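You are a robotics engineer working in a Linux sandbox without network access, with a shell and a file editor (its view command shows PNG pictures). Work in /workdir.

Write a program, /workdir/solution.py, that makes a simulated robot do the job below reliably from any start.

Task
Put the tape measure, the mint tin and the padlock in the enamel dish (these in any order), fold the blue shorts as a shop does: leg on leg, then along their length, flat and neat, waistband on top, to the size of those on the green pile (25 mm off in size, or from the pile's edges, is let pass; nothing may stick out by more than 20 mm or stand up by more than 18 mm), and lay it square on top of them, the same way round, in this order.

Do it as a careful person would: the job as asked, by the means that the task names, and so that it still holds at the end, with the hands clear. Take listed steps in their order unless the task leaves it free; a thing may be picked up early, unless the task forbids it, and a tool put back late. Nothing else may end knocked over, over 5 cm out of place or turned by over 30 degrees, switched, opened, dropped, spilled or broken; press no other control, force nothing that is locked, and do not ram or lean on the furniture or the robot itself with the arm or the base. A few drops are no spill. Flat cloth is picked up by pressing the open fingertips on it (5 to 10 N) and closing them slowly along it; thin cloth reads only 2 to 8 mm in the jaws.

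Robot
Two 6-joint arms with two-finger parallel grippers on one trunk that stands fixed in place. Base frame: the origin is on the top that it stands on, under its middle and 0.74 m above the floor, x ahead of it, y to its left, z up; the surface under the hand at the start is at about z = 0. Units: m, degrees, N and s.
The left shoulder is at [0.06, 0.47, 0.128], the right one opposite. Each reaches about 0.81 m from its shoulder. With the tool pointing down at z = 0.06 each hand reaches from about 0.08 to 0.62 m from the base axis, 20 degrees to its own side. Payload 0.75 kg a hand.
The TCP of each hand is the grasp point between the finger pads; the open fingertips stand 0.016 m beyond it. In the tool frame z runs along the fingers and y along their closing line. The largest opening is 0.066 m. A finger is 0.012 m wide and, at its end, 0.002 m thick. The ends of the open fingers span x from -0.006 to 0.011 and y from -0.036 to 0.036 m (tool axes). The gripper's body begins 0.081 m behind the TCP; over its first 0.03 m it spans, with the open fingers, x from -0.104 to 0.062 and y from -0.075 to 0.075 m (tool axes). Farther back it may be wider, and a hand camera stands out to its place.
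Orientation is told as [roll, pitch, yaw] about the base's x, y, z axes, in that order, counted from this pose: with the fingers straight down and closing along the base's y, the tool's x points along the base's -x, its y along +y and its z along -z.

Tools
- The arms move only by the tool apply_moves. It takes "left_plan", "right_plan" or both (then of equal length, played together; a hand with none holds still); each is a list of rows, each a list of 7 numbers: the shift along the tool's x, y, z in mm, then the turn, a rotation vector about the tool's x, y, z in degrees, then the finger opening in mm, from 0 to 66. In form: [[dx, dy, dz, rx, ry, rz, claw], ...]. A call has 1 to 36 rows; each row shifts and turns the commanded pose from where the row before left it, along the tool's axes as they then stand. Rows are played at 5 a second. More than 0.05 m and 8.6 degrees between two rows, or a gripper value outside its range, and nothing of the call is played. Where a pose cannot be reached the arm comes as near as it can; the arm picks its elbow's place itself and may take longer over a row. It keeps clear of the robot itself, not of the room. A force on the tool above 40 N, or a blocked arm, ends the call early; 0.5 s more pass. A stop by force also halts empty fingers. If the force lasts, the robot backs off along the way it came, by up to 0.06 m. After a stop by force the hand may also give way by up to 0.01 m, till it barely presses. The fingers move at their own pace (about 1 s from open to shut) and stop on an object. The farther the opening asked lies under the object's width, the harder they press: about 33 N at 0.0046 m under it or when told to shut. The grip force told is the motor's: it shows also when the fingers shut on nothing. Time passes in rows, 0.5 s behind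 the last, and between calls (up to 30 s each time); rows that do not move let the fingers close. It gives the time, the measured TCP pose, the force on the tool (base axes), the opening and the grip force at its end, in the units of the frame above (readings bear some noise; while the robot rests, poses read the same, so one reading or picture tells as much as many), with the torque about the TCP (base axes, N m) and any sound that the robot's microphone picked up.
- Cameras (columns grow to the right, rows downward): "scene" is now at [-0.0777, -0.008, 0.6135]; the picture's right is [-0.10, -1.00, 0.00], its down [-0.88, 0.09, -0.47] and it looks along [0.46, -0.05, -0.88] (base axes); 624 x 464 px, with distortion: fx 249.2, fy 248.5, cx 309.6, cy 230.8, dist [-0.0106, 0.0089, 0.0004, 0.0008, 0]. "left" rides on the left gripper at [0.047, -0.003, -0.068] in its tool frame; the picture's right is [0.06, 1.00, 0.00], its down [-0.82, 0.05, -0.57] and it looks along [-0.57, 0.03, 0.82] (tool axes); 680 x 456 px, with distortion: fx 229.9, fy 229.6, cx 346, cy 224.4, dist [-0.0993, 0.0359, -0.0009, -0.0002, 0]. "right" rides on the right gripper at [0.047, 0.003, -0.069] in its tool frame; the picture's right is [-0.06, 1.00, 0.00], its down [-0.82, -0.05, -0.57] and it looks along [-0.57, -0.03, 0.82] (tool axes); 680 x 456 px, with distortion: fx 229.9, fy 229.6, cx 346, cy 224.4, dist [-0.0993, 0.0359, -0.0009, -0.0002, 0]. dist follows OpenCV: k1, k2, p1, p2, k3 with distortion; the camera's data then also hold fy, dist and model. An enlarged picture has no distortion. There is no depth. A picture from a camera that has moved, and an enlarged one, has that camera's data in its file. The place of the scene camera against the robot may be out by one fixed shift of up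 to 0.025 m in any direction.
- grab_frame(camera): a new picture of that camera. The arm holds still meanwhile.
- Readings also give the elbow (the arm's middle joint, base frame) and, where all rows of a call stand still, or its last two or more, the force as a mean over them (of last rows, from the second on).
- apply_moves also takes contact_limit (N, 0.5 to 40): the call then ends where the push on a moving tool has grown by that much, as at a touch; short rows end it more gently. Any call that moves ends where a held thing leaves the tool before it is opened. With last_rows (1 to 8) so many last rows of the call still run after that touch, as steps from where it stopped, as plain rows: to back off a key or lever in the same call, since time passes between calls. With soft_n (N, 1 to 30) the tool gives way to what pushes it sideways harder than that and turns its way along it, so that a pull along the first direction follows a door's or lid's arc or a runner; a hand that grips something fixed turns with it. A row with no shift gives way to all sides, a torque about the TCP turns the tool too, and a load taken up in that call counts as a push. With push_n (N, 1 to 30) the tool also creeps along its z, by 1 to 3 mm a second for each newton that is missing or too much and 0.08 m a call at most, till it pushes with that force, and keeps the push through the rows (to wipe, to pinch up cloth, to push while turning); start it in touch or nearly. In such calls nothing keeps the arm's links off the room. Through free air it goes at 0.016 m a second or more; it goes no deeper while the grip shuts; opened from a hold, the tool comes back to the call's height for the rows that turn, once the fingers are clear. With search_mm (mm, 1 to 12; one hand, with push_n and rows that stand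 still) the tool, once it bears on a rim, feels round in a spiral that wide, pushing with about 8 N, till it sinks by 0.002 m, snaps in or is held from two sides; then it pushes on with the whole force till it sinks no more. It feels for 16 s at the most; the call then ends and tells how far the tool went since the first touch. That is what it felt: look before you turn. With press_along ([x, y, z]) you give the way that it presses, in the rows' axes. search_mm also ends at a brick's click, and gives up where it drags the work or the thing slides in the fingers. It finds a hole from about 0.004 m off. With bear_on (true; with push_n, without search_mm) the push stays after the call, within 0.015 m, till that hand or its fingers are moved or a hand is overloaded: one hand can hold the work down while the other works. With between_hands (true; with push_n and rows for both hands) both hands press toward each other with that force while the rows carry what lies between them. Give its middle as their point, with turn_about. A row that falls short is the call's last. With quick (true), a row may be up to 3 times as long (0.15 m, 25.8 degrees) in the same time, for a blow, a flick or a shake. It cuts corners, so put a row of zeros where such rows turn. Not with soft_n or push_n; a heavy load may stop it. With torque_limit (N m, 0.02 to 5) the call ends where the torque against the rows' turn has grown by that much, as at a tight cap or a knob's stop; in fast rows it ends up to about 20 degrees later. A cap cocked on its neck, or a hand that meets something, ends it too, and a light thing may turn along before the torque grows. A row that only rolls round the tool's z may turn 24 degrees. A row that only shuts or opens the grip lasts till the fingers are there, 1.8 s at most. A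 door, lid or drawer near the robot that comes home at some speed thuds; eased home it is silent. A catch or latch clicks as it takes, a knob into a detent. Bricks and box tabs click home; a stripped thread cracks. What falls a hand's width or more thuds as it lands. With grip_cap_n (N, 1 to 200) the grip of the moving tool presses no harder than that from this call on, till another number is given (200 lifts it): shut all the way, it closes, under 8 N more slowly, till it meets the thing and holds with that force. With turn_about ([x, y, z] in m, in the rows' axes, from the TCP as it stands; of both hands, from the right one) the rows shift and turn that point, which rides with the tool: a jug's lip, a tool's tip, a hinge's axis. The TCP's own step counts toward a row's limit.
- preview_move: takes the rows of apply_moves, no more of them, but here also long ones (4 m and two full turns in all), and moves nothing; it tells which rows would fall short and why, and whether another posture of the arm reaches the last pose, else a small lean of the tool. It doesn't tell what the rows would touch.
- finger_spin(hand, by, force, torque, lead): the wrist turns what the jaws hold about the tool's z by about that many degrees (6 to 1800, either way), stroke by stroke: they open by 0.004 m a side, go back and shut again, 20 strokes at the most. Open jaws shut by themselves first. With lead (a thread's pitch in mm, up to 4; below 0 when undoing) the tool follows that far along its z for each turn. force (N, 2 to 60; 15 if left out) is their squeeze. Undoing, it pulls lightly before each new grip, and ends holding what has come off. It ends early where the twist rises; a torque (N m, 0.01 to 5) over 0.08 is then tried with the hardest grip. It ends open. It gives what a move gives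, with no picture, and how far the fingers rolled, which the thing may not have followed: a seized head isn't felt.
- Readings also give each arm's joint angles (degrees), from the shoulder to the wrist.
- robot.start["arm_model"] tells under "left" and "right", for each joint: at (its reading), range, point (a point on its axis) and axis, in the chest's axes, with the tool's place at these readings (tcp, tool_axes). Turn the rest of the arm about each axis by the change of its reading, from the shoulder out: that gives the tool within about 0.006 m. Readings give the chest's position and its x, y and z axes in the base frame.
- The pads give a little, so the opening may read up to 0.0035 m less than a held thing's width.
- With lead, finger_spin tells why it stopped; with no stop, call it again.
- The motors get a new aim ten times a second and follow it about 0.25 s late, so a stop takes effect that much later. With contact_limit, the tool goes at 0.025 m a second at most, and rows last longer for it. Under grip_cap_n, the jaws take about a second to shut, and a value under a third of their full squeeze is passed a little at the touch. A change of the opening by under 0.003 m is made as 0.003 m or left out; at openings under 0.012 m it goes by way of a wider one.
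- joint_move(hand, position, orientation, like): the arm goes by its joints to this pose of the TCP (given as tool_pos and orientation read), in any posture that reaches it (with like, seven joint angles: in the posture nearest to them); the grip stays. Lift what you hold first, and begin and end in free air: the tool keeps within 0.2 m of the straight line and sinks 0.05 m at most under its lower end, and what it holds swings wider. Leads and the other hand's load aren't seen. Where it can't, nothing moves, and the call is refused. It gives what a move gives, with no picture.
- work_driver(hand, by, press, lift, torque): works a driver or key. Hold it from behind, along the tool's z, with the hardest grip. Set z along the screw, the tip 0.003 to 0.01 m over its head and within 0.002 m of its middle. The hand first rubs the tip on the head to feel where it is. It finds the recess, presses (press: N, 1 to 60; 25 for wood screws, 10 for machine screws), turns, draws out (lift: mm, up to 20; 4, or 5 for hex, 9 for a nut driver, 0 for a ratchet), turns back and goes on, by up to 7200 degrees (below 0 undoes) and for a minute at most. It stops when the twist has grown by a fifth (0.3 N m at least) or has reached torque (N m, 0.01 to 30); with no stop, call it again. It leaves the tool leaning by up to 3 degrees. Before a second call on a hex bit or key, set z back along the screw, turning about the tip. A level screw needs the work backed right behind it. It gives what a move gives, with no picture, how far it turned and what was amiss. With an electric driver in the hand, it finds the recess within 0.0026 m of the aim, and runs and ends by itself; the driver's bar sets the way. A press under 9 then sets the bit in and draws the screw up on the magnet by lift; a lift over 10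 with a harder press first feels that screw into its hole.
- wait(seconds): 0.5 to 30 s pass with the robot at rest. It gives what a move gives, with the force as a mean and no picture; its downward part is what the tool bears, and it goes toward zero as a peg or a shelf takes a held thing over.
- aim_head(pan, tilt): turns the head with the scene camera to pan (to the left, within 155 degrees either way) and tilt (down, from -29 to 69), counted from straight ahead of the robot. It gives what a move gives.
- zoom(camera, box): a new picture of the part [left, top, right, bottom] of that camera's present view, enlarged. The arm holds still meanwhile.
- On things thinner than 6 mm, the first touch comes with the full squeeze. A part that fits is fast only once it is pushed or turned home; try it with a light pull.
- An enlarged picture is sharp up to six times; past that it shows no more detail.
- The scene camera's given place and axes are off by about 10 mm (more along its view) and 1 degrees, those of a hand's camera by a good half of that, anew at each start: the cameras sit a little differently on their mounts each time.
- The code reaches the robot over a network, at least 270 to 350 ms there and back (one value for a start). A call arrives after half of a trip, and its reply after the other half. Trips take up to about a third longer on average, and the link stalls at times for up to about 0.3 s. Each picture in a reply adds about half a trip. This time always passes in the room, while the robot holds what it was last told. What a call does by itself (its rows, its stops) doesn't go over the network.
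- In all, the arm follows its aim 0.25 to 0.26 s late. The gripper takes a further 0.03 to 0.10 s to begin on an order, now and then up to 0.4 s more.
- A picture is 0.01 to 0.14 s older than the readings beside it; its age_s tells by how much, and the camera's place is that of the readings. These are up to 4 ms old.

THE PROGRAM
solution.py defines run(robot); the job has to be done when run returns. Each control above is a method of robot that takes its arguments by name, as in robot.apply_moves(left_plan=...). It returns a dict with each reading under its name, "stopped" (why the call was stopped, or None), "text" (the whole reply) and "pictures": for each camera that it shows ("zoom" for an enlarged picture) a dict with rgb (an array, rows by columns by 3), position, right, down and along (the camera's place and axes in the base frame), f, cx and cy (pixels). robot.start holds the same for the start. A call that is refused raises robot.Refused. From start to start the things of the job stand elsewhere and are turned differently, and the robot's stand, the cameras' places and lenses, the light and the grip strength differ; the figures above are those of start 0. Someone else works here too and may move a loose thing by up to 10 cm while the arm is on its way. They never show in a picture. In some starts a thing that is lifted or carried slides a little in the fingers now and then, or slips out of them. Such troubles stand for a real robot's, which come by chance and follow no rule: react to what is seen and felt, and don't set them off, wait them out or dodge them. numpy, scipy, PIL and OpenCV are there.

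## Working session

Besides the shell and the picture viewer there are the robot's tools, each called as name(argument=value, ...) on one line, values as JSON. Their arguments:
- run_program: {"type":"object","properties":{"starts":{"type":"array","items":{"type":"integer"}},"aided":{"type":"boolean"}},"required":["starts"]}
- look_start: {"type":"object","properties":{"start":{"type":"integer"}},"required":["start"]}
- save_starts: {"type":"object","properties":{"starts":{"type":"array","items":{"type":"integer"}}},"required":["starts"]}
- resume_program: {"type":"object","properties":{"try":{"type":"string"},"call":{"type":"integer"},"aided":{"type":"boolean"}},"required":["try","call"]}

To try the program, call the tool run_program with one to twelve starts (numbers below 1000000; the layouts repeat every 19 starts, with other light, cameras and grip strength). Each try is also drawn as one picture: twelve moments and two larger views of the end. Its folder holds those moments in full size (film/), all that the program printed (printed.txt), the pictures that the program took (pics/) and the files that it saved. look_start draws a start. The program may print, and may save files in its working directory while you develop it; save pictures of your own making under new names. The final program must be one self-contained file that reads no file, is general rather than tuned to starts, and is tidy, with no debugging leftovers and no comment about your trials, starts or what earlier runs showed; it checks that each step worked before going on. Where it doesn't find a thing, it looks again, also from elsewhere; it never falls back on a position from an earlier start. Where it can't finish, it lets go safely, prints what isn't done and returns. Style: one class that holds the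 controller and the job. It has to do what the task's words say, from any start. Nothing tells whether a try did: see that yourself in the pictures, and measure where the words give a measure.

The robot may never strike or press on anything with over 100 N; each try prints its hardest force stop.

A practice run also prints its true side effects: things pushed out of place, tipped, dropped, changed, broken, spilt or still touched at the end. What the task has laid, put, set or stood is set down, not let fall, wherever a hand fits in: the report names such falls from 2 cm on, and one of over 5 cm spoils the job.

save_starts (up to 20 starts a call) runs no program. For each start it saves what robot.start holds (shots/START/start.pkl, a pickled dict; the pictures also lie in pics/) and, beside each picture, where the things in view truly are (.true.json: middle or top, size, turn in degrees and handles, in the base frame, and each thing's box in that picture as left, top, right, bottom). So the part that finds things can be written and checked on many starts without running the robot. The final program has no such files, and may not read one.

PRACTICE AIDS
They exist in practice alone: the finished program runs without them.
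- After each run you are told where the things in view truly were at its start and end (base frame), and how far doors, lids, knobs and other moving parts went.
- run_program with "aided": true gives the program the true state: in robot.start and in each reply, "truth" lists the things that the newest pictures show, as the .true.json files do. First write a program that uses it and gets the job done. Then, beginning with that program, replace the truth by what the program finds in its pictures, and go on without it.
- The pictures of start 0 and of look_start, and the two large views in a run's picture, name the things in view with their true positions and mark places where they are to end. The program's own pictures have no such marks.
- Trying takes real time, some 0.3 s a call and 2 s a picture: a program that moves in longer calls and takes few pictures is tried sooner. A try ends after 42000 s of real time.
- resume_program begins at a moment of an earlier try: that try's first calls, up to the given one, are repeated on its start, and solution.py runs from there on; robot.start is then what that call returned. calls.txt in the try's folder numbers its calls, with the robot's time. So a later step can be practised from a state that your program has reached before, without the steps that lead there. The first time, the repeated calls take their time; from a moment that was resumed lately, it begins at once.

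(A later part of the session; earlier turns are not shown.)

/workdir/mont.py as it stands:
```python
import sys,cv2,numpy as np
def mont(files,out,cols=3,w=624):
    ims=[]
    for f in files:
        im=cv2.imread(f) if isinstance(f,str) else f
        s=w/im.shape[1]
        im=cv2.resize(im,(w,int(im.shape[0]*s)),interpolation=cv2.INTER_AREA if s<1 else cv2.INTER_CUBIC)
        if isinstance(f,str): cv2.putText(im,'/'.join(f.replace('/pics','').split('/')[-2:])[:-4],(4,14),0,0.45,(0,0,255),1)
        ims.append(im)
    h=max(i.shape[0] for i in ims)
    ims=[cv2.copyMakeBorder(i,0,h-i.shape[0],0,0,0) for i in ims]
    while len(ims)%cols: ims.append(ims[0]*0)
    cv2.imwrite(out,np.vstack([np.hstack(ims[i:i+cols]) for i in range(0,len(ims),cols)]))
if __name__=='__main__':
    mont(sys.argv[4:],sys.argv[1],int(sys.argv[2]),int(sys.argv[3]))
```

```bash
cd /workdir; sed -n 1,360p src/40_cloth.py
```

```text
    # ---- Handling cloth ----

    def holds(self, hand, least=ONE_LAYER):
        return self.claw[hand] == 0 and self.width(hand) > least

    def tip(self, hand):
        point, axes = self.aim[hand]
        return point + TIP * axes[:, 2]

    def felt_tip(self, hand):
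        point, axes = self.pose(hand)
        return point + TIP * axes[:, 2]

    def floor(self, point):
        """The height of what the cloth lies on at a point."""
        return PILE_TOP if depth_in(placed(FOLDED, self.pile), point) > -0.008 else 0.0

    @staticmethod
    def past_post(hand, point):
        """Whether an arm gets past the camera's post to a point."""
        return point[0] > 0.08 - 0.28 * SIDE[hand] * point[1] and distance(point, 0) > 0.11

    def can_pinch(self, hand, point):
        """Whether a point is within reach, on the table and clear of the dish and the robot."""
        return (distance(point, SHOULDER[hand][:2]) < 0.74 and 0.05 < point[0] < self.far_edge - 0.02
                and min(distance(point, SHOULDER[h][:2]) for h in HANDS) > 0.15
                and self.past_post(hand, point) and self.inset(point, self.dish) < -0.03)

    def bend(self, hand, point, axes):
        """How far the wrist is bent downward, in radians."""
        twist, bend = self.joints(hand, point, axes)[3:5]
        return bend * np.cos(twist)

    def strain(self, hand, point, axes):
        """Zero if the arm reaches a pose with its wrist neither straight enough to flip nor at its stop."""
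        swing, _, _, twist, bend, _ = self.joints(hand, point, axes)
        sidelong = abs(wrap(np.degrees(swing) - self.outward(hand, point))) / 60
        return max(0, 40 * (0.002 - self.slack(hand, point, axes)), 0.3 - bend * np.cos(twist), bend - 2.05, sidelong - 1)

    def reaching(self, hand, tip, axes, lean=0):
        """The pose with the fingertips at a point, leaned outward from these axes as nearly as wanted."""
        out = self.outward(hand, tip)
        tip = tip - max(distance(tip[:2], SHOULDER[hand][:2]) - FARTHEST, 0) * at(heading(out), 0)
        turns = [tool_axes(0, a, out) @ FINGERS_DOWN @ axes for a in sorted(range(0, 126, 3), key=lambda a: abs(a - lean))]
        poses = [(tip - TIP * turn[:, 2], turn) for turn in turns]
        return min(poses, key=lambda pose: (self.bend(hand, *pose) < 0.13, self.strain(hand, *pose)))

    def level_pinch(self, hand, tip, yaw, pitch=0, roll=0):
        """The pose nearest to this yaw and pitch that puts both fingertips down about a point."""
        out = self.outward(hand, tip)
        for turn in out + np.linspace(1, 0, 16) * np.clip(wrap(yaw - out), -135, 135):
            for slant in sorted(range(0, 49, 3), key=lambda a: abs(a - pitch)):
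                axes = self.pitched(turn, slant, roll * (1 - slant / 48))
                if not self.strain(hand, tip - TIP * axes[:, 2], axes):
                    return tip - TIP * axes[:, 2], axes
        return self.reaching(hand, tip, tool_axes(out), 48)

    def yaw(self, hand):
        """The turn of a hand about the vertical, apart from its lean."""
        quaternion = Rot.from_matrix(self.aim[hand][1] @ FINGERS_DOWN).as_quat()
        return wrap(2 * bearing(quaternion[[3, 2]]))

    @staticmethod
    def lean_apart(tips):
        """The lean that keeps the grippers' bodies clear of each other."""
        return min(220 * (0.32 - distance(*tips)), 39) if len(tips) == 2 else 0

    def holding_at(self, stop):
        """The leg that takes the hands to {hand: (fingertip point, yaw)}."""
        lean = self.lean_apart([tip for tip, _ in stop.values()])
        return {h: (*self.reaching(h, np.array(tip), tool_axes(yaw), lean), None) for h, (tip, yaw) in stop.items()}

    def carry(self, *legs, speed=0.22, **options):
        """Move with the cloth in hand, and make sure that it still is."""
        hands = [h for h in HANDS if h in legs[-1]]
        self.move(*[leg | {"speed": speed} for leg in legs], **options)
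        if not all(self.holds(h) for h in hands):
            raise Setback("the cloth slipped")
        if any(distance(self.aim[h][0], legs[-1][h][0]) > 0.03 for h in hands):
            raise Setback(self.reading["stopped"] or "an arm fell short")

    def follow_push(self, hand, way):
        """Bring the aim up to date after the hand has crept along a direction."""
        point = self.pose(hand)[0]
        lead = self.aim[hand][0] - point
        self.aim[hand] = (point + np.clip(lead + (0.004 - lead @ way) * way, -0.011, 0.011), self.aim[hand][1])

    def edge_grip(self, hand, point, deep, depth, yaw, least=ONE_LAYER):
        """A grip that takes in an edge to a depth; deep is the bearing into the cloth."""
        yaw, opening = yaw + wrap(deep + 90 - yaw, 180), MARGIN + depth + INNER_TRAVEL
        return Grip(point + (opening / 2 - MARGIN) * heading(deep), yaw, 1000 * opening, np.sign(wrap(deep - yaw)), least)

    def pinch(self, grips, thickness=0.004, pitch=0):
        """Press the open fingertips on the cloth at {hand: grip} and shut them."""
        poses = {}
        for hand, (point, yaw, _, side, _) in grips.items():
            tip = at(point - 0.002 * heading(self.outward(hand, point)), self.floor(point) + thickness)
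            poses[hand] = self.level_pinch(hand, tip, yaw, pitch, -7 * side)
        above = {h: (point + 0.05 * UP - 0.034 * axes[:, 2], axes, grips[h].opening) for h, (point, axes) in poses.items()}
        down = {h: (point, None, None) for h, (point, _) in poses.items()}
        if not self.move(*self.leaving(grips), above | {"speed": 0.24}, down | {"speed": 0.14}):
            raise Setback("the way to the cloth was blocked")
        press = unit(sum(-UP @ axes for _, axes in poses.values()))
        together = all(-UP @ axes @ press > 0.96 for _, axes in poses.values())
        for hands in [list(grips)] if together else [[h] for h in grips]:
            press = unit(sum(-UP @ poses[h][1] for h in hands))
            shift = {h: np.sign(grips[h].side) * (grips[h].opening / 2000 - INNER_TRAVEL) for h in hands}
            shut = {h: (poses[h][0] + shift[h] * at(poses[h][1][:, 1], 0), None, 0) for h in hands}
            if self.move({h: (None, None, None) for h in hands} | {"rows": 2},
                         shut | {"rows": 3 if grips[hands[0]].side else 1}, push_n=7, press_along=press.tolist()):
                for hand in hands:
                    self.follow_push(hand, poses[hand][1] @ press)
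            else:
                self.move({h: (None, None, 0) for h in hands})

    def take(self, grips, edge, **how):
        """Pinch the cloth; a hand that catches too little tries again, wider and farther inside the outline."""
        steps = 0.006 * heading(np.arange(0, 360, 15)).T
        for _ in range(3):
            self.pinch(grips, **how)
            # The jaws tell the layers apart only once they are off the table.
            counted = [h for h in grips if grips[h].least > ONE_LAYER and self.holds(h)]
            if counted:
                self.move({h: (self.aim[h][0] + 0.045 * UP, None, None) for h in counted} | {"speed": 0.08})
            grips = {h: grip._replace(point=max(grip.point + steps, key=lambda p: depth_in(edge, p)),
                                      opening=min(grip.opening + 12, 66), side=1.5 * grip.side, least=0.88 * grip.least)
                     for h, grip in grips.items() if not self.holds(h, grip.least)}
            if not grips:
                return
        self.park(*HANDS)
        raise Setback("the fingers caught too little cloth")

    def settle(self, tips, speed=0.08):
        """Take the fingertips to {hand: point}, aiming off by as much as they trail now."""
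        goals = {h: tip + self.aim[h][0] - self.pose(h)[0] for h, tip in tips.items()}
        self.move({h: (*self.reaching(h, goal, self.aim[h][1]), None) for h, goal in goals.items()} | {"speed": speed})

    def stroke_out(self, tips, ways):
        """Let go of the cloth at {hand: point} and stroke its edge out along {hand: bearing}."""
        self.move({h: (None, None, 16) for h in tips})
        self.settle({h: tip + at(0.048 * heading(ways[h]), 0) for h, tip in tips.items()})

    def release(self, tips, ways):
        self.settle(tips)
        self.stroke_out(tips, ways)

    def let_go(self):
        """Clear the hands away; cloth that may hang from one is first laid between the dish and the pile."""
        spreading = self.last_hold != "side"
        holding = [h for h in HANDS if self.holds(h) and (self.tip(h)[2] > 0.14 or spreading and self.tip(h)[0] > 0.3)][:1]
        self.park(*[h for h in HANDS if h not in holding])
        for hand in holding:
            route = [(0.37, 0.06, 0.65), (0.43, 0.0, 0.42), (0.38, 0.0, 0.24), (0.20, 0.04, 0.04)]
            self.move(self.holding_at({hand: (at(self.tip(hand), max(self.tip(hand)[2], 0.4)), self.yaw(hand))}),
                      *[self.holding_at({hand: ((x, y * SIDE[hand] - 0.01, z), -70 * SIDE[hand])}) for x, y, z in route])
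            self.last_hold, self.laid, self.patience = "any", [], PATIENCE
            self.park(hand)

    # ---- Seeing cloth ----

    def edge_in(self, pic, whole=False):
        """The outline of the largest blue patch, or of all, taken to lie on the table and over the pile."""
        edges, pile = [], placed(FOLDED, self.pile)
        mask = cv2.fillPoly(colour_mask(pic["rgb"], "blue"), [np.int32(project(pic, POST))], 0)
        for shape in outlines(mask)[:3 if whole else 1]:
            points = on_plane(pic, shape, 0.005)
            for z in np.linspace(0, PILE_TOP, 7)[1:]:
                raised = on_plane(pic, shape, z + 0.005)
                borne = np.array([depth_in(pile, p) > 1.3 * (z - PILE_TOP) - 0.015 for p in raised])
                points[borne] = raised[borne]
            if area(shape) > 400:
                edges.append(resampled(ndimage.gaussian_filter1d(points, 1.2, axis=0, mode="wrap")))
        return np.vstack(edges) if edges else None

    def survey(self, whole=False):
        """The outline of the blue shorts."""
        for _ in range(2):
            edge = self.edge_in(self.frame("scene"), whole)
            if edge is not None:
                low, high = edge.min(0) - 0.04, edge.max(0) + 0.04
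                middle = (low + high) / 2
                edge = self.edge_in(self.look(at(middle, self.floor(middle)), *(high - low) / 2), whole)
            if edge is not None:
                return edge
            self.let_go()
        raise Unfinished("the blue shorts were not found")

    def find_pile(self):
        """Find the pile; while the shorts hide its shape, it keeps its last place."""
        self.pile = self.pile_in(self.look((0.37, 0.44, 0), 0.25, 0.39)) or self.pile_in(self.frame("scene")) or self.pile
        if self.pile is None:
            raise Unfinished("the green pile was not found")

    def pile_in(self, pic):
        """The place of the pile in a picture: bare, partly covered, or with the folded shorts on it."""
        table = [(0.08, 0, 0), (self.far_edge + 0.05, 0, 0), (self.far_edge + 0.05, 0.86, 0), (0.08, 0.86, 0)]
        table = cv2.fillPoly(np.zeros(pic["rgb"].shape[:2], np.uint8), [np.int32(project(pic, table))], 1)
        olive, blue = (colour_mask(pic["rgb"], colour) & table for colour in ("olive", "blue"))
        views = [(olive, cv2.dilate(blue, np.ones((13, 13))), PILE_TOP - 0.008, 0.3)]
        if self.pile:
            views.append((olive | blue, 0 * blue, PILE_TOP + 0.016, 0.85))
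        for mask, hidden, top, least in views:
            for shape in outlines(cv2.morphologyEx(mask, cv2.MORPH_CLOSE, np.ones((7, 7))))[:1]:
                if least < area(on_plane(pic, shape, top)) / area(FOLDED) < 1.3:
                    place, misfit = self.fit_pile(pic, shape, hidden, top)
                    if misfit < 0.012:
                        return place
        return None

    def fit_pile(self, pic, shape, hidden, top):
        """The place of the pile that suits the rims of its silhouette, as far as they show, and the misfit."""
        ways, outline = heading(np.arange(0, 360, 10)), on_plane(pic, shape, top / 2)
        columns, rows = shape[(outline @ ways).argmax(0)].T
        ways = ways[:, hidden[rows, columns] == 0]
        if ways.shape[1] < 15:
            return None, np.inf
        reach = np.minimum(*[(on_plane(pic, shape, z) @ ways).max(0) for z in (0, top)]) + 0.006
        fits = [least_squares(lambda p: (placed(FOLDED, (p[:2], p[2])) @ ways).max(0) - reach, [*origin, yaw],
                              loss="soft_l1", f_scale=0.003, x_scale=[0.01, 0.01, 3])
                for origin, yaw in filter(None, (self.pile, fit_shape(resampled(outline), FOLDED)[0]))]
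        best = min(fits, key=lambda fit: fit.cost)
        return (best.x[:2], best.x[2]), abs(best.fun).mean()

    @staticmethod
    def stitching(pic, edge, deep):
        """How clearly the waistband's two rows of stitches run beside each point of an edge."""
        shade = np.log(cv2.GaussianBlur(pic["raw"]["rgb"].astype(np.float32).mean(2), (0, 0), 0.9) + 5)
        strip = np.array([[(a, b) for b in np.arange(-0.021, 0.022, 0.0015)] for a in np.arange(0, 0.070, 0.001)])
        best = np.zeros(len(edge))
        for turn in (-14, -7, 0, 7, 14):
            across = turned(deep, turn)
            grid = edge[:, None, None] + np.einsum("abk,nkj->nabj", strip, np.stack([across, turned(across, 90)], 1))
            pixels = project(pic, np.insert(grid, 2, 0.005, axis=3))
            tone = ndimage.map_coordinates(shade, pixels.T[::-1], order=1, mode="nearest").reshape(grid.shape[:3])
            tone = ndimage.uniform_filter1d(tone, 5, axis=2)
            before, after = np.roll(tone, 3, 1), np.roll(tone, -3, 1)
            groove = np.clip(np.minimum(before, after) - tone, -0.01, 0.04)
            groove[ndimage.maximum_filter1d(abs(before - after), 7, axis=1) > 0.22] = -0.01
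            line = ndimage.maximum_filter1d(groove, 3, axis=1).mean(2)
            line -= np.maximum(np.median(line[:, 8:64], axis=1), 0)[:, None]
            second = ndimage.maximum_filter1d(line, 13, axis=1)
            best = np.maximum(best, np.minimum(line[:, 9:26], second[:, 39:56]).max(1))
        return best

    def stitching_along(self, edge):
        """Look closely for stitches along all of an edge."""
        score, deep, unseen = np.zeros(len(edge)), inward(edge, 5), np.ones(len(edge), bool)
        while unseen.sum() > 12:
            rest = edge[unseen]
            first = rest[np.argmax(rest[:, 1])]
            part = unseen & (abs(edge - first) < (0.26, 0.26)).all(1)
            covered = np.vstack([edge[part], edge[part] + 0.06 * deep[part]])
            low, high = covered.min(0) - 0.02, covered.max(0) + 0.02
            score[part] = self.stitching(self.look(at((low + high) / 2, 0), *(high - low) / 2), edge[part], deep[part])
            unseen &= ~part
        return score

    def find_waistband(self, edge):
        """The two ends of the straight stretch of the outline along which the waistband runs."""
        size = len(edge)
        total = np.cumsum(np.tile(np.minimum(self.stitching_along(edge), 0.016) - 0.007, 2))
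        merit, first, count = max((total[i + n] - total[i], i, n) for i in range(size) for n in range(10, 100))
        if merit < 0.15:
            return None
        edge = np.roll(edge, size // 2 - first - count // 2, 0)
        seed = edge[size // 2 - count // 2:][:count]
        own = within(edge, (seed.mean(0), bearing(seed[count // 2:].mean(0) - seed[:count // 2].mean(0))))
        stretches = ndimage.label(abs(own[:, 1]) < 0.04)[0]
        straight = stretches == stretches[size // 2]
        return [edge[straight][np.argmax(own[straight] @ (end, -1))] for end in (-1, 1)]

    def front_sign(self, edge, place):
        """How clearly the spread shorts show their front, whose waistband lies short of the back's."""
        own = within(edge, place)
        middle = edge[(own[:, 0] < 0.1) & (abs(own[:, 1]) < 0.09)]
        if not len(middle):
            return np.inf
        deep = np.tile(heading(place[1]), (len(middle), 1))
        pic = self.look(at(placed((0.08, 0), place), 0), 0.16, 0.22)
        return max(np.median(self.stitching(pic, middle + short * deep, deep)) for short in np.arange(0.014, 0.05, 0.008))

    # ---- Spreading ----

    def abreast(self, x, z, span, lane=SPREAD_LANE):
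        return self.holding_at({h: ((x, lane + SIDE[h] * span / 2, z), -90 * SIDE[h]) for h in HANDS})

    def span(self):
        return distance(*map(self.tip, HANDS))

    def stretch(self, *legs):
        """Carry the cloth while the hands creep apart until it is taut."""
        turns = [(h, leg[h][1]) for leg in legs for h in HANDS]
        apart = unit(sum(SIDE[h] * axes[1] for h, axes in turns))
        self.carry(*legs, push_n=TENSION, press_along=apart.tolist())
        for hand in HANDS:
            self.follow_push(hand, self.aim[hand][1] @ apart)

    def hang(self):
        """Raise both hands and part them until the cloth is taut; gives how far it hangs down."""
        x, z = 0.40, 0.52
        rise = {h: (at(self.tip(h), 0.14), self.yaw(h)) for h in HANDS}
        self.carry(self.holding_at(rise), self.abreast(x, z, self.span()))
        for gain in (0.055, 0.10, 0.14, 0.14):
            before = self.span()
            gain = min(gain, WIDEST - before)
            if gain > 0.03:
                self.stretch(self.abreast(x, z, before) | {"rows": gain / (CREEP * TENSION * ROW_S)})
            if self.span() < before + 0.75 * gain:
                break
        pic, drops = self.frame("scene"), np.arange(0, LENGTH - 0.012, 0.005)
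        across = SPREAD_LANE + np.linspace(-0.4, 0.4, 21) * self.span()
        pixels = project(pic, [(x, y, z - drop) for y in across for drop in drops])
        blue = ndimage.map_coordinates(colour_mask(pic["rgb"], "blue"), pixels.T[::-1], order=0)
        return drops[blue.reshape(len(across), -1).any(0)].max(initial=0.2)

    def lay_out(self, drop):
        """Sweep the hanging cloth onto the table, drawing it toward the robot."""
        span, near = self.span(), np.clip(0.54 - drop, NEAR, 0.18)
        far = min(0.61, near + drop + 0.16)
        route = [(far, drop + 0.03), (far - 0.05, drop - 0.01), (far - 0.13, drop - 0.04), (near + 0.09, 0.10)]
        lane, last_span = max(SPREAD_LANE, self.side_lane() + span / 2), min(span, 0.52)
        self.carry(*[self.abreast(x, z, span, lane) for x, z in route],
                   self.abreast(near, 0.015, last_span, min(lane, 0.30 - last_span / 2)))

    def lay_across(self):
        """Lay the shorts with the waist to the right, so that the hands take it the other way round next."""
        route = [((0.46, 0.26), 0.50, 45), ((0.45, 0.25), 0.42, 40), ((0.39, 0.10), 0.22, 10),
                 ((0.345, -0.07), 0.04, ACROSS + 90)]
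        half = self.span() / 2
        self.carry(*[self.holding_at({"left": (at(middle + half * heading(line), z), -135),
                                      "right": (at(middle - half * heading(line), z), line)}) for middle, z, line in route])

    def lay_flat(self):
        """Lower the shorts by the waist behind the table and draw them over its edge, which opens the legs."""
        span, lane, edge = self.span(), FOLDING_LANE, self.far_edge
        self.carry(self.abreast(0.68, 0.50, span - 0.02, 0), self.abreast(edge + 0.10, 0.30, span - 0.02, 0),
                   self.abreast(edge + 0.06, 0.07, span - 0.01, lane))
        route = [(edge - 0.05, 0.04), (edge - 0.16, 0.10), (0.32, 0.18)]
        self.stretch(*[self.abreast(x, z, span, lane) for x, z in route])
        span, near = self.span(), WAIST_AT + 0.03
        self.carry(self.abreast(near + 0.08, 0.11, span, lane), self.abreast(near, 0.025, span - 0.012, lane))
        self.release({h: at(self.tip(h), 0.008) for h in HANDS}, {h: 165 * SIDE[h] for h in HANDS})
        # A finger may have got inside the waistband, which drops off it only when slack.
        self.step("left", self.aim["left"][0] + (0, -0.05, 0.07))

    def share_out(self, points):
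        """Two points as a grip for each hand, facing each other; None if the hands cannot take them."""
        for left, right in sorted([points, points[::-1]], key=lambda pair: pair[1][1]):
            if self.can_pinch("left", left) and self.can_pinch("right", right) and unit(left - right)[1] > -0.3:
                return {"left": Grip(left, bearing(right - left)), "right": Grip(right, bearing(left - right))}
        return None

    def end_grips(self, ends):
        """Grips across both ends of a run of the outline, or as near to them as the hands reach."""
        along, length = bearing(ends[1] - ends[0]), distance(*ends)
        for first, last in sorted(product(np.arange(0.02, 0.2, 0.03), repeat=2), key=sum):
            grips = self.share_out(placed([(first, 0), (length - last, 0)], (ends[0], along)))
            if grips and length - first - last > 0.11:
                return {h: self.edge_grip(h, grip.point, along + 90, 0.028, grip.yaw) for h, grip in grips.items()}
        return None
```

```bash
cd /workdir; sed -n 360,700p src/40_cloth.py
```

```text
        return None

    def corner_grips(self, edge):
        """Grips on the two far corners if they lie abreast, as the ends of a creased waistband do."""
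        corners = np.array([edge[np.argmax(edge @ heading(turn))] - 0.04 * heading(turn) for turn in (25, -25)])
        along, across = abs(corners[0] - corners[1])
        return along < 0.06 and across > 0.145 and self.share_out(corners)

    def times_held(self, point):
        """In how many rounds in a row the part of the cloth that lies at a point has been held."""
        gap, times = min([(distance(point, spot), times) for spot, times in self.laid], default=(0, 0))
        return times if gap < 0.22 else 0

    def wide_grips(self, edge, band):
        """Grips far apart: on the legs if the waistband shows, else on the far tip and a fresh end, or across."""
        spots, deep = edge[::3], inward(edge, 8)[::3]
        inside = spots + deep * (0.03 + 0.016 * np.maximum(-deep[:, :1], 0))
        apart = distance(spots[:, None], spots)
        if band:
            bonus = distance(spots[:, None], np.linspace(*band)).min(1)
            merit = apart + 1.2 * (bonus[:, None] + bonus)
        elif self.last_hold:
            merit = apart + 4 * spots[:, :1] - 0.3 * np.array([self.times_held(p) > 1 for p in inside])
        else:
            merit = (spots @ heading(75))[:, None] + spots @ heading(-75)
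        reached = np.array([any(self.can_pinch(h, p) for h in HANDS) and depth_in(edge, p) > 0.018 for p in inside])
        pairs = sorted(np.argwhere(reached[:, None] & reached & (apart > 0.17)), key=lambda pair: -merit[tuple(pair)])
        return next(filter(None, (self.share_out(inside[pair]) for pair in pairs)), None)

    def shake_out(self, edge):
        """Lift the shorts by their top layer with one hand, so that folds fall open, and lay them in the middle."""
        spots = [(h, p) for h in HANDS for depth in (0.03, 0.07) for p in (edge + depth * inward(edge, 8))[::4]
                 if self.can_pinch(h, p)]
        if not spots:
            raise Unfinished("the blue shorts are out of reach")
        merit = [3 * depth_in(edge, point) - distance(point, SHOULDER[hand][:2]) / 4 for hand, point in spots]
        hand, point = spots[np.argmax(merit + self.chance.uniform(0, 0.08, len(spots)))]
        self.take({hand: Grip(point, self.outward(hand, point))}, edge, thickness=0.012)
        self.carry(self.holding_at({hand: (at(point, 0.3), self.yaw(hand))}))
        self.let_go()

    def choose_hold(self, edge, nearly_flat):
        """The best hold that the shorts offer, and its grips."""
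        across = self.last_hold == "across"
        if nearly_flat or across or self.last_hold == "waist":
            band = [edge[np.argmax(edge @ heading((ACROSS if across else 180) + turn))] for turn in (-31, 31)]
        else:
            band = area(edge) > 0.27 * area(FLAT) and self.find_waistband(edge)
        if nearly_flat or across or band and (band[1] - band[0])[1] > 0.26:
            grips = self.end_grips(band)
        else:
            pleated = self.last_hold == "legs" and area(edge) > 0.55 * area(FLAT)
            grips = (pleated or not band and self.last_hold == "any") and self.corner_grips(edge)
        if grips:
            return "waist", grips
        return "legs" if band else "any", self.patience > 0 and self.wide_grips(edge, band)

    def spread(self, edge, nearly_flat, turn_over):
        """One round of taking a better hold, letting the shorts hang out and laying them down.

        A hold by both legs leaves the waistband flat at the far side, and a hold by its ends lays all flat.
        """
        hold, grips = self.choose_hold(edge, nearly_flat)
        if not grips or self.patience < -3:
            return self.shake_out(edge)
        times = {h: 1 + self.times_held(grips[h].point) for h in HANDS}
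        self.last_hold, self.laid, self.patience = None, [], self.patience - 1
        self.take(grips, edge, pitch=self.lean_apart([grip.point for grip in grips.values()]),
                  thickness=0.004 if hold == "waist" else 0.010)
        drop = self.hang()
        if not (hold == "waist" and 0.27 < self.span() < 0.41 and drop > 0.42):
            self.lay_out(drop)
            self.laid = [(self.tip(h)[:2], times[h]) for h in HANDS]
        elif turn_over:
            self.lay_across()
            hold = "across"
        else:
            self.lay_flat()
        self.park(*HANDS)
        self.last_hold = hold

    # ---- Folding and stacking ----

    @staticmethod
    def sides_at(edge, place, along):
        """How far to the right and to the left the cloth reaches, this far from the waist."""
        own = within(edge, place)
        across = own[abs(own[:, 0] - along) < 0.008, 1]
        if not len(across):
            raise Setback("the shorts do not lie as expected")
        return across.min(), across.max()

    def side_points(self, edge, place, along):
        """The points of the right and the left edge, this far from the waist."""
        return placed([(along, across) for across in self.sides_at(edge, place, along)], place)

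    def seam_ends(self, edge, yaw, side):
        """Where the hands take one side of the shorts: at the waistband, and a little above the hem."""
        waist, hem = (edge[np.argmax(edge @ heading(yaw + side * way))] for way in (150, 50))
        own = within(edge, (hem, yaw))
        above = abs(own[:, 0] + ABOVE_HEM) < 0.008
        if not above.any():
            raise Setback("the shorts do not lie as expected")
        return {"left": waist + BELOW_WAIST * heading(yaw), "right": edge[above][np.argmax(side * own[above, 1])]}

    def fold_legs(self, edge, place, ends):
        """Lift the right half, draw the shorts to the right by it, and lay it over onto the left half."""
        self.take({h: self.edge_grip(h, ends[h], place[1] + 90, 0.021, 0, least)
                   for h, least in zip(HANDS, (WAISTBAND, HEM))}, edge)
        held = {h: within(self.felt_tip(h)[:2], place) for h in HANDS}
        aside, span = (np.array([WAIST_AT, self.side_lane()]), -12), max(self.span(), SEAM_SPAN) + 0.012

        def taut(tips):
            # A slack seam would flop over and end up folded back.
            return tips | {"right": tips["left"] + span * unit(tips["right"] - tips["left"])}

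        def leg(tips, lean=0, pitch=0):
            tips = taut(tips)
            return {"left": (*self.reaching("left", tips["left"], tool_axes(0, pitch, 180), lean), None),
                    "right": (*self.reaching("right", tips["right"], tool_axes(0)), None)}

        def raised(spot, out, up, pitch=0):
            return leg({h: at(placed((along, 0), spot) + (0, out * across), -up * across)
                        for h, (along, across) in held.items()}, pitch=pitch)

        def short_of(back, up):
            return leg({h: goals[h] + held[h][1] * np.array([0, back, -up]) for h in HANDS}, 40)

        # The pitch takes the left wrist out of the view of the other end of the waistband.
        self.carry(raised(place, 0.9, 0.4), raised(place, 0.6, 0.95, 5), raised(aside, 0.38, 1.0, 14), speed=0.16)
        edge = self.survey(whole=True)
        goals = self.seam_ends(edge[edge[:, 0] < self.far_edge + 0.04], 0, 1)
        if any(distance(goals[h], aside[0] + turned(held[h] * (1, -1), -3)) > 0.12 for h in HANDS):
            raise Setback("the left half does not lie as expected")
        inset = {h: held[h][1] - within(ends[h], place)[1] - 0.010 for h in HANDS}
        goals = taut({h: at(goals[h] - (0, inset[h]), z) for h, z in zip(HANDS, (0.014, 0.022))})
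        self.carry(short_of(0.9, 0.8), short_of(0.3, 0.3), short_of(0.04, 0.08), speed=0.16)
        self.release(goals, {"left": 95, "right": 85})
        self.park(*HANDS)

    def smooth_hip(self):
        """Turn out the side seam on top of the pile: one finger holds the cloth while the other opens over it."""
        out = at(heading(self.pile[1] + 100), 0)
        for spot in placed(HIP, self.pile):
            point, axes = self.level_pinch("left", at(spot, PILE_TOP + 0.014) - 0.045 * out, bearing(out) - 90, roll=-5)
            self.move(*self.leaving(["left"]), {"left": (point + 0.06 * UP, axes, 0)},
                      {"left": (point, None, None), "speed": 0.14})
            self.move({"left": (None, None, None), "rows": 2}, {"left": (point + 0.033 * axes[:, 1], None, 66), "rows": 5},
                      push_n=3, press_along=(-UP @ axes).tolist())
            self.aim["left"] = self.pose("left")[0], axes
        self.park("left")

    def push_pile(self, push):
        """Slide the pile with both fingertips against the side of its lowest pair; False if they cannot get there."""
        def behind(part, gap, z):
            place = pushed(self.pile, push, part)
            axes = self.pitched(place[1] + push.square + 180, -22)
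            tip = at(placed(push.spot - gap * heading(push.square), place), z)
            return {"left": (tip - TIP * axes[:, 2], axes, 66), "speed": 0.1}

        for gap in (0.025, 0.05):
            down = self.move(behind(0, gap + 0.01, 0.12) | {"speed": 0.24}, behind(0, gap, 0.008))
            if down and self.felt_tip("left")[2] < 0.019:
                parts = np.linspace(0, 1, 2 + int(push.length / 0.06))
                done = self.move(*[behind(part, 0, 0.012) for part in parts], behind(1, 0.035, 0.03))
                self.pile = pushed(self.pile, push, 1 if done else 0.5)
                self.park("left")
                return True
        self.park("left")
        return False

    def trespass(self, place):
        """How far the pile would reach over the table's edges, onto the left arm's foot or into the shorts' lane."""
        x, y = placed(FOLDED, place).T
        return np.max([0 * x, x - self.far_edge, y - 0.77, np.minimum(0.18 - x, y - 0.35), 0.145 - y])

    def plan_push(self, goal, tolerance):
        """The first of the one or two pushes that bring the pile nearest to a place."""
        pushes = [Push(spot, square, skew, length) for first, last, square in PILE_SIDES
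                  for spot, skew, length in product(np.linspace(first, last, 9), (-6, 0, 6), np.arange(0.015, 0.32, 0.012))]
        after, before = [pushed(self.pile, push) for push in pushes], [pushed(goal, push, -1) for push in pushes]
        reached = np.array([centred(place) for place in after]) / tolerance
        direct = distance(reached, centred(goal) / tolerance)
        gap, second = cKDTree([centred(place) / tolerance for place in before]).query(reached)
        risk = np.array([6 * push.length ** 2 for push in pushes])
        cost = risk + np.minimum(direct, gap + 0.5 + risk[second])
        return pushes[np.argmin(cost + [100 * self.trespass(place) for place in after])]

    def slide_pile(self, goal, tolerance):
        """Push the pile until it lies near enough to a place."""
        for pushes in range(12):
            self.find_pile()
            if mismatch(self.pile, goal, tolerance) < min(1.1 + 0.15 * pushes, 1.7):
                return
            self.push_pile(self.plan_push(goal, tolerance))
        raise Unfinished("the pile could not be slid to its place")

    def side_lane(self):
        """How far to the right the shorts can lie beside the dish."""
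        ys = np.arange(-0.19, 0, 0.005)
        return next(y for y in ys if max(self.inset((x, y), self.dish) for x in np.arange(0.1, 0.6, 0.01)) < -0.05)

    def folding_pose(self, hand, tip, yaw):
        """The pose that takes a hand's end of the fold to a point, leaned inward as far as its wrist allows."""
        tip = tip + UP * max(self.aim[hand][0][2] - self.pose(hand)[0][2] - 0.004, 0)
        poses = [self.reaching(hand, tip, tool_axes(yaw, lean, yaw - 90 * SIDE[hand]))
                 for lean in range(FOLD_LEAN[hand], -1, -5)]
        return min(poses, key=lambda pose: self.strain(hand, *pose))

    def fold_across(self, edge, place):
        """Lift the shorts by the line of the second fold, so that they hang doubled, and lay them on the pile."""
        waist, hip = (self.side_points(edge, place, along)[0] for along in (0.04, 0.23))
        place = waist, bearing(hip - waist)
        own = within(edge, place)
        place = placed((np.median(own[(own[:, 0] < 0.03) & (abs(own[:, 1] - 0.09) < 0.06), 0]), 0), place), place[1]
        # A slant of the fold swings the hem's corner in or out, to the pile's width.
        slant = np.clip(0.3 * (0.320 - within(edge, place)[:, 1].max()), -0.005, 0.006)
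        along = {h: FOLD_AT + SIDE[h] * slant for h in HANDS}
        right, left = self.side_points(edge, place, along["right"])[0], self.side_points(edge, place, along["left"])[1]
        depth = np.clip(distance(left, right) - 0.25, 0.030, 0.045)
        self.take({"left": self.edge_grip("left", left, place[1] - 90, depth, 0, BOTH_LEGS),
                   "right": self.edge_grip("right", right, place[1] + 90, 0.022, 0)}, edge, thickness=0.005)
        held = {h: np.array([along[h], within(self.felt_tip(h)[:2], place)[1]]) for h in HANDS}

        def tips(spot, short, z):
            return {h: at(placed(held[h] - (short, 0), spot), z) for h in HANDS}

        def leg(spot, short, z):
            return {h: (*self.folding_pose(h, tip, spot[1]), None) for h, tip in tips(spot, short, z).items()}

        shift = np.array([0.0, 0.008])
        for leeway in (1.0, 1.15, 1.3, np.inf):
            self.carry(leg(place, 0.02, 0.15), leg(place, 0.09, 0.33), speed=0.18)
            place = placed(shift, self.pile), self.pile[1]
            for route in LANDING:
                self.carry(*[leg(place, short, PILE_TOP + z) for short, z in route], speed=0.15)
            self.settle(tips(place, -0.005, PILE_TOP + 0.020))
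            near, right, _, left = self.overhang()
            if not leeway < max(abs(near) / 0.014, abs(right - left) / 0.016, abs(right + left) / 0.021) < 4:
                break
            shift = np.clip(shift + (0.5 * near, 0.4 * (right - left)), -0.035, 0.035)
        ends = tips(place, -0.005, PILE_TOP + 0.020)
        ends["right"] += 0.009 * UP
        self.stroke_out(ends, {h: place[1] + 90 * SIDE[h] for h in HANDS})
        self.park(*HANDS)
        self.smooth_hip()

    def overhang(self):
        """How far the shorts reach beyond the pile's near, right, far and left edge."""
        pic = self.look(at(placed(PILE_MIDDLE, self.pile), PILE_TOP), 0.23, 0.25)
        shapes = outlines(colour_mask(pic["rgb"], "blue"))
        if not shapes:
            raise Setback("the shorts are not on the pile")
        low, high = (within(on_plane(pic, shapes[0], PILE_TOP + z), self.pile) for z in (0.006, 0.016))
        return np.r_[-low.min(0), high.max(0) - FOLDED.max(0)]

    def stack(self):
        """Fold the shorts, which should lie leg on leg, onto the pile; True if they come out neat."""
        edge = self.survey()
        place, misfit = fit_shape(edge, LEG_ON_LEG)
        if misfit > 0.045:
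            self.last_hold, self.patience = None, 0
            raise Setback("they do not lie leg on leg")
        # The pile stays near the x of its home, and leaves room for a finger beside the shorts.
        least = min(centred(self.home)[0] - 0.18, 0.22), self.side_points(edge, place, FOLD_AT)[1, 1] + 0.095
        self.slide_pile((np.maximum(PILE_AT_HAND[0], least), PILE_AT_HAND[1]), (0.04, 0.014, 9))
        edge = self.survey()
        self.patience = 0
        self.fold_across(edge, fit_shape(edge, LEG_ON_LEG)[0])
        over = self.overhang()
        return over.max() < 0.020 and abs(np.r_[over, over[:2] + over[2:]]).max() < 0.025

    def advance(self):
        """Look at the shorts and do the next thing that they need; True once they lie neatly on the pile."""
        if self.last_hold == "side":
            return self.stack()
        self.find_pile()
        cleared = (placed(FOLDED, self.pile)[:, 1].min() > PILE_ASIDE[0][1] - 0.045
                   or self.push_pile(self.plan_push(PILE_ASIDE, (0.08, 0.02, 12))))
        edge = self.survey()
        place, misfit = fit_shape(edge, FLAT)
        nearly_flat = area(edge) > 0.78 * area(FLAT) and misfit < 0.11
        front = self.front_sign(edge, place) if nearly_flat else np.inf
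        ends = misfit < 0.035 and front > self.front_mark and self.seam_ends(edge, place[1], -1)
        if not cleared or self.setbacks > 2:
            self.setbacks = 0
            self.shake_out(edge)
        elif ends and self.past_post("left", ends["left"]):
            self.last_hold = "side"
            self.fold_legs(edge, place, ends)
        else:
            self.spread(edge, nearly_flat, turn_over=front <= self.front_mark)
            if self.last_hold == "across":
                self.front_mark = 0.95 * front
        return False

    def stack_shorts(self):
        self.find_pile()
        self.home = self.pile
        try:
            for _ in range(36):
                try:
                    if self.advance():
                        return
                    self.setbacks = 0
                except Setback as setback:
                    print(f"Looking at the shorts again: {setback}.")
                    self.setbacks += 1
                    self.let_go()
            raise Unfinished("the shorts did not come out neat")
        finally:
            self.let_go()
            self.slide_pile(self.home, (0.024, 0.024, 13))

    def run(self):
        steps = {"the things put in the dish": self.fill_dish, "the shorts folded and on the pile": self.stack_shorts,
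                 "the last look at the dish": self.check_dish}
        try:
            self.calibrate()
            for name, step in list(steps.items()):
                step()
                del steps[name]
        except (Unfinished, self.robot.Refused) as problem:
            self.let_go()
            print(f"Not done: {', '.join(steps)} ({problem}).")
```

```bash
cd /workdir; cat t_h.py; echo ------; cat lab12.py; echo ------; cat dev.py; echo -----; diff job.py sol041.py | head -150
```

```text
"""t_h.py RUN..: height measure on the side views"""
import sys,re,glob,json
from vw import *
from mont import mont
def hpic(d,c):
    f=f"{d}/pics/{c['pic']}"; raw={k:(np.array(v) if isinstance(v,list) else v) for k,v in json.load(open(f[:-4]+'.json')).items()}
    raw['rgb']=cv2.imread(f)[...,::-1].copy(); j=J0(c['cam']); j.pile=c['state']['pile']; return j,j.balanced(j.picture(raw,False))
def height(self,pic):
    along, heights = np.arange(-0.08, 0.36, 0.004), np.arange(-0.05, 0.13, 0.0005)
    pixels = project(pic, [at(point, z) for point in placed(np.outer(along, (1, 0)), self.pile) for z in heights])
    rgb = cv2.remap(pic["rgb"], np.float32(pixels).reshape(len(along), -1, 2), None, cv2.INTER_LINEAR, borderMode=cv2.BORDER_REPLICATE)
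    r,g,b=np.moveaxis(rgb+.02,-1,0)
    blue=cv2.morphologyEx(((b>1.14*r)&(b>1.08*g)&(g<1.3*r)&(b>.3)).astype(np.uint8),cv2.MORPH_OPEN,np.ones((3,3)))
    skyline = outlines(blue)[0]
    first, last = np.percentile(skyline[:, 1], (20, 70)).astype(int)
    feet = np.argmax(ndimage.median_filter(rgb[first:last].mean(2), (9, 1)) < 0.45, axis=1)
    ground = np.polyfit(np.arange(first, last), heights[feet], 1)
    h=(heights[skyline[:, 0]] - np.polyval(ground, skyline[:, 1]))
    im=(255*np.clip(rgb[...,::-1],0,1)**.7).astype(np.uint8).copy()
    for z,u in skyline: im[u,z]=(0,255,255)
    for u in range(len(along)): im[u,np.clip(int((np.polyval(ground,u)+.05)/.0005),0,359)]=(0,0,255)
    z,u=skyline[h.argmax()]; im[u,z-3:z+4]=(0,0,255)
    return h.max(),cv2.resize(im.transpose(1,0,2)[::-1].copy(),(540,270),interpolation=cv2.INTER_AREA),along[u]
if __name__=='__main__':
    ims=[]
    for d in sorted(sum([glob.glob(f'runs/{a}_*') for a in sys.argv[1:]],[])):
        L=open(d+'/log.txt').read(); C={c['n']:c for c in calls(d)}
        for m in re.finditer(r'#(\d+) .*, ([\d.]+)\)\n== sky',L):
            j,pic=hpic(d,C[int(m[1])])
            if pic['position'][1]>-.1 or float(m[2])>.078 or d[-3:] in('180','184'): continue
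            h,im,u=height(j,pic); t=f'{d[5:8]} {d[14:]} true {m[2]} seen {h:.4f} u {u:.2f} cam {pic["position"][2]:.3f}'; print(t); cv2.putText(im,t,(4,20),0,.55,(0,0,255),2); ims.append(im)
    mont(ims[:25],'v/a.png',5,396)
------
import sys; sys.path.insert(0,'/workdir')
from dev import *
from sol041 import Dev,Stop
class Lab(Dev):
    def sky(s,hand,tip,yaw,target,half=.2,pitch=40,park=True):
        a=s.pitched(yaw,pitch); tip=np.array(tip); p=tip-TIP*a[:,2]
        s.move(*s.leaving([hand]),{hand:(at(p,max(p[2]+.06,.12)),a,66)},{hand:(p,a,66)})
        s.settle({hand:tip})
        pic=s.frame(hand)
        side=at(heading(yaw+90),0)*half
        px=project(pic,[np.array(target)+k*side for k in(-1,1)]); c=px.mean(0); w=abs(px[0,0]-px[1,0])/2
        box=np.clip([c[0]-w,c[1]-.6*w,c[0]+w,c[1]+.6*w],0,[679,455,679,455])
        s.robot.zoom(camera=hand,box=[int(v) for v in box]); log('== sky')
        if park: s.park(hand)
    def views(s,more=True):
        m=at(placed(PILE_MIDDLE,s.pile),.04)
        t=placed((.139,-.32),s.pile)
        s.sky('right',at(t,.017),s.pile[1]+90,m,.23,pitch=27,park=not more)
        if more:
            s.sky('right',(.34,.06,.06),88,m,.26,pitch=30,park=False)
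            s.sky('right',(.50,.02,.06),105,m,.26,pitch=35)
def go(robot,d,n,cls=Lab):
    j=resume(cls,robot,d,n)
    try: j.views()
    except Exception: log(traceback.format_exc()); print(traceback.format_exc()[-300:])
def rub(s,u,v,du,dv,n=5,claw=0,yaw=None):
    a=at(placed((u,v),s.pile),PILE_TOP+.02); b=at(placed((u+du,v+dv),s.pile),PILE_TOP+.02)
    point,axes=s.level_pinch('left',a,s.pile[1] if yaw is None else s.pile[1]+yaw)
    s.move(*s.leaving(['left']),{'left':(point+.06*UP,axes,claw)},{'left':(point,None,None),'speed':.14})
    s.move({'left':(None,None,None),'rows':2},{'left':(point+b-a,None,None),'rows':4},push_n=n,press_along=(-UP@axes).tolist())
    s.aim['left']=s.pose('left')[0],axes; s.claw['left']=max(claw,1)
    s.park('left'); log('== rub',u,v,du,dv,n); s.overhang()
Lab.rub=rub
def go2(robot,d,n,ops):
    j=resume(Lab,robot,d,n)
    try:
        for op in ops: j.rub(*op)
        j.views(False)
    except Exception: log(traceback.format_exc()); print(traceback.format_exc()[-300:])
------
"""dev wrapper: logs calls, truth and method results"""
import sys, time, pickle, numpy as np, functools, traceback, os
np.set_printoptions(precision=4,suppress=True,linewidth=220,legacy='1.25')
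from job import *
class Spy:
    def __init__(s,robot):
        s._r=robot; s.Refused=robot.Refused; s.start=robot.start; s.t0=time.time(); s.n=0; s.truth={}; s.f=open('calls.pkl','wb'); s.job=None; s.t=0
        s._truth(s.start)
    def _truth(s,r):
        for t in r.get('truth',[]):
            if t['name']!='folded green shorts' or t['centre'][2]>.016: s.truth[t['name']]=t
    def __getattr__(s,name):
        def call(**kw):
            r=getattr(s._r,name)(**kw); s.n+=1; s._truth(r); s.t=r.get('time',s.t)
            pics=sorted(p for p in os.listdir('pics') if p.endswith('png')) if r['pictures'] else []
            pickle.dump(dict(n=s.n,name=name,kw=kw,reply={k:v for k,v in r.items() if k!='pictures'},aim=dict(s.job.aim),state={k:v for k,v in vars(s.job).items() if k not in("robot","reading","overview")},pic=pics[-1] if pics else None,cam=s.job.camera_error),s.f); s.f.flush()
            who=[f.name for f in traceback.extract_stack() if f.filename.endswith(('job.py','solution.py')) and f.name not in('move','play','step','look','frame')][-1]
            if name=='apply_moves':
                for h in HANDS:
                    if h+'_plan' in kw:
                        p=np.array(r[h+'_tool_pos'])
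                        log(f"#{s.n} {r['time']:.1f}|{time.time()-s.t0:.0f} {who} {h[0]} p={np.round(p,3)} e={np.round((p-s.job.aim[h][0])*1000)} F={r[h+'_contact_force']} w={r[h+'_grip_width']*1000:.1f}",r['stopped'] or '')
            elif pics:
                t=s.truth.get('blue shorts'); s.pic=pics[-1]
                log(f"#{s.n} {who} {pics[-1]}",(t['own_corners'],t['neck'],t['lies_open'],t['top_z']) if t and t['top_z']!=.089 else '')
            return r
        return call
LOG=None
def log(*a):
    global LOG
    LOG=LOG or open('log.txt','w'); print(*a,file=LOG,flush=True)
def trace(cls,*names):
    for n in names:
        def w(f,n=n):
            @functools.wraps(f)
            def g(self,*a,**k):
                r=f(self,*a,**k); log('  >',n,[x for x in a if isinstance(x,str)],str(r)[:300].replace('\n',' ')); return r
            return g
        setattr(cls,n,w(getattr(cls,n)))
def make(cls,robot):
    spy=Spy(robot); j=cls(spy); spy.job=j; j.start_no=int(os.getcwd().split('start')[-1].split('_')[0]); return j
def calls(d):
    out=[]
    with open(d+'/calls.pkl','rb') as f:
        while True:
            try: out.append(pickle.load(f))
            except EOFError: return out
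def resume(cls,robot,d,n):
    j=make(cls,robot); j.robot.n=n; c=[c for c in calls('/workdir/runs/'+d) if c['n']==n][0]
    vars(j).update(c['state'])
    if c['name']=='joint_move': h=c['kw']['hand']; j.aim[h]=j.rest_pose(h)
    j.overview=j.frame('scene'); return j
-----
1,1321c1,36
< """Put three small things in the dish, then spread, fold and stack the blue shorts."""
< from collections import namedtuple
< from itertools import product
< 
< import cv2
< import numpy as np
< from scipy import ndimage
< from scipy.optimize import least_squares
< from scipy.spatial import cKDTree
< from scipy.spatial.transform import Rotation as Rot
< 
< HANDS = ("left", "right")
< SIDE = {"left": 1, "right": -1}
< OTHER = {"left": "right", "right": "left"}
< SHOULDER = {h: np.array([0.06, 0.47 * SIDE[h], 0.128]) for h in HANDS}
< UPPER_ARM, FOREARM, WRIST, FARTHEST = 0.3058, 0.300, 0.200, 0.783
< FINGERS_DOWN = np.diag([-1.0, 1.0, -1.0])
< TIP = 0.016
< UP = np.array([0.0, 0.0, 1.0])
< ROW_S = 0.2
< # The part of the table that the camera's own post hides.
< POST = [(0.06, 0.05, 0), (0.06, -0.05, 0), (-0.14, -0.10, 0), (-0.14, 0.10, 0)]
< REST_POSTURE = {"left": [-49, -20, 0, 110, 0, 92, -80], "right": [-11, -19, 0, 97, 0, 103, -42]}
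< 
< # Colour, size (across the grip, along it, height) and corner radius.
< DISH_SIZE, DISH_FLOOR = (0.160, 0.125, 0.025), 0.004
< LOOKS = {
<     "padlock": ("yellow", (0.036, 0.032, 0.016), 0.003),
<     "mint tin": ("mint", (0.036, 0.058, 0.018), 0.005),
<     "tape measure": ("yellow", (0.046, 0.046, 0.020), 0.012),
<     "dish": ("red", DISH_SIZE, 0.025),
< }
< # Places in the dish: along it, across it, and the direction of the grip.
< SLOTS = {"padlock": (-0.016, -0.027, 90), "mint tin": (0.041, 0.0, 0), "tape measure": (-0.030, 0.024, 0)}
< 
< # Outlines of the shorts, counted from the middle of the waist: along the legs, and to the left.
< LENGTH = 0.48
< SIDE_SEAM = np.array([(0, 0.187), (0.045, 0.187), (0.085, 0.212), (0.16, 0.244), (0.22, 0.263),
<                       (0.278, 0.278), (0.36, 0.293), (LENGTH, 0.308)])
< INSEAM = np.array([(LENGTH, 0.05), (0.29, 0)])
< LEG_ON_LEG = np.vstack([SIDE_SEAM, INSEAM, (0, 0)])
< FLAT = np.vstack([LEG_ON_LEG[:-1], LEG_ON_LEG[-3::-1] * (1, -1)])
< FOLDED_LENGTH = 0.278
< FOLDED = np.array([(0, 0), (0, 0.193), (0.045, 0.193), (0.083, 0.212), (0.088, 0.315), (0.22, 0.298),
<                    (FOLDED_LENGTH, 0.280), (FOLDED_LENGTH, 0)])
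< # Where the top layer's side seam is smoothed on the folded shorts.
< HIP = [(0.115, 0.226), (0.19, 0.253), (0.035, 0.187)]
< PILE_TOP = 0.032
< EDGE_STEP = 0.004
< # Where the side seam is held for the first fold, and how far apart that is.
< BELOW_WAIST, ABOVE_HEM, SEAM_SPAN = 0.026, 0.045, 0.422
< # Where the second fold lies, counted from the waist.
< FOLD_AT = 0.256
< # How far beside an edge the outer finger comes down, and how little the inner one moves while they close.
< MARGIN, INNER_TRAVEL = 0.015, 0.006
< # The pile's middle, and how far from there its weight rests.
< PILE_MIDDLE, PILE_SPREAD = np.array([0.133, 0.149]), 0.122
< # The stretches of its right and left side that can be pushed, each with the bearing square to it.
< PILE_SIDES = [((0.055, 0), (0.211, 0), 90), ((0.230, 0.297), (0.125, 0.310), -97)]
< # Places of the pile: clear of the spread shorts, and within reach of both hands.
< PILE_ASIDE, PILE_AT_HAND = (np.array([0.245, 0.430]), 0), (np.array([0.186, 0.198]), -10)
< # The way of the second fold onto the pile, hems first: short of its end, and above the pile.
< LANDING = [[(0.256, 0.29)], [(0.256, 0.22), (0.186, 0.15)], [(0.078, 0.09), (0.015, 0.045)]]
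< # How far each hand leans inward meanwhile, so that the pinched edge does not curl up.
< FOLD_LEAN = {"left": 55, "right": 20}
< # Where the hands end when they lay the shorts out.
< NEAR, WAIST_AT, SPREAD_LANE, FOLDING_LANE = 0.135, 0.122, 0.04, 0.09
< # The way that the waist faces when the shorts are laid across the table.
< ACROSS = -105
< # The pull that stretches them, how fast each newton of it parts the hands, and the widest hold.
< TENSION, CREEP, WIDEST = 7, 0.0056, 0.56
< 
< # So many two-handed rounds are tried before the shorts are shaken out by one hand.
< PATIENCE = 6
< 
< # What the jaws read at the least on one layer of cloth, on a hem, on both legs and on the waistband's end.
< ONE_LAYER, HEM, BOTH_LEGS, WAISTBAND = 0.0003, 0.0012, 0.0028, 0.0032
< 
< # Where to pinch, the hand's turn, its opening, the side of the fingers on which the cloth lies (0 for both),
< # and how much cloth it has to catch.
< Grip = namedtuple("Grip", "point yaw opening side least", defaults=[54, 0, ONE_LAYER])
< # Where to push the pile, the bearing square to its side there, how far off that bearing, and how far.
< Push = namedtuple("Push", "spot square skew length")
< 
< 
< class Unfinished(Exception):
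<     """A step of the job cannot be completed."""
< 
< 
< class Setback(Exception):
<     """A move with the cloth went wrong, and it has to be looked at again."""
< 
< 
< def unit(v):
<     v = np.asarray(v, float)
<     return v / max(np.linalg.norm(v), 1e-12)
< 
< 
< def heading(degrees):
<     return np.array([np.cos(np.radians(degrees)), np.sin(np.radians(degrees))])
< 
< 
< def bearing(v):
<     return np.degrees(np.arctan2(v[1], v[0]))
< 
< 
< def wrap(degrees, period=360):
<     return (degrees + period / 2) % period - period / 2
< 
< 
< def turned(points, degrees):
<     c, s = heading(degrees)
<     return np.asarray(points, float) @ np.array([[c, s], [-s, c]])
< 
< 
< def at(xy, z):
<     return np.array([xy[0], xy[1], z], float)
< 
< 
< def tool_axes(yaw, lean=0.0, toward=0.0):
<     """Fingers down and turned by yaw, then leaned so that they point toward a bearing."""
<     axis = at(heading(toward - 90), 0)
<     turn = Rot.from_rotvec(np.radians(lean) * axis) * Rot.from_euler("z", yaw, degrees=True)
<     return turn.as_matrix() @ FINGERS_DOWN
< 
< 
< def project(pic, points):
<     local = (np.reshape(points, (-1, 3)) - pic["position"]) @ pic["axes"].T
<     flat = local[:, :2] / np.maximum(local[:, 2:], 1e-3)
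<     r2 = np.minimum((flat ** 2).sum(1, keepdims=True), 9)
<     return flat * (1 + pic["dist"][0] * r2 + pic["dist"][1] * r2 ** 2) * pic["focal"] + pic["centre"]
< 
< 
< def on_plane(pic, pixels, z=0.0):
<     """Where the rays through these pixels meet the level z."""
<     bent = flat = (np.reshape(pixels, (-1, 2)) - pic["centre"]) / pic["focal"]
<     for _ in range(6):
<         r2 = (flat ** 2).sum(1, keepdims=True)
<         flat = bent / (1 + pic["dist"][0] * r2 + pic["dist"][1] * r2 ** 2)
<     rays = np.c_[flat, np.ones(len(flat))] @ pic["axes"]
<     return (pic["position"] + rays * ((z - pic["position"][2]) / rays[:, 2])[:, None])[:, :2]
< 
< 
< def colour_mask(rgb, colour):
<     """Pixels of a colour, in a picture that is balanced so that the table is white."""
<     r, g, b = np.moveaxis(rgb + 0.02, -1, 0)
<     rules = {
<         "blue": lambda: (b > 1.33 * r) & (b > 1.12 * g),
<         "red": lambda: (r > 1.7 * g) & (g < 1.45 * b),
```

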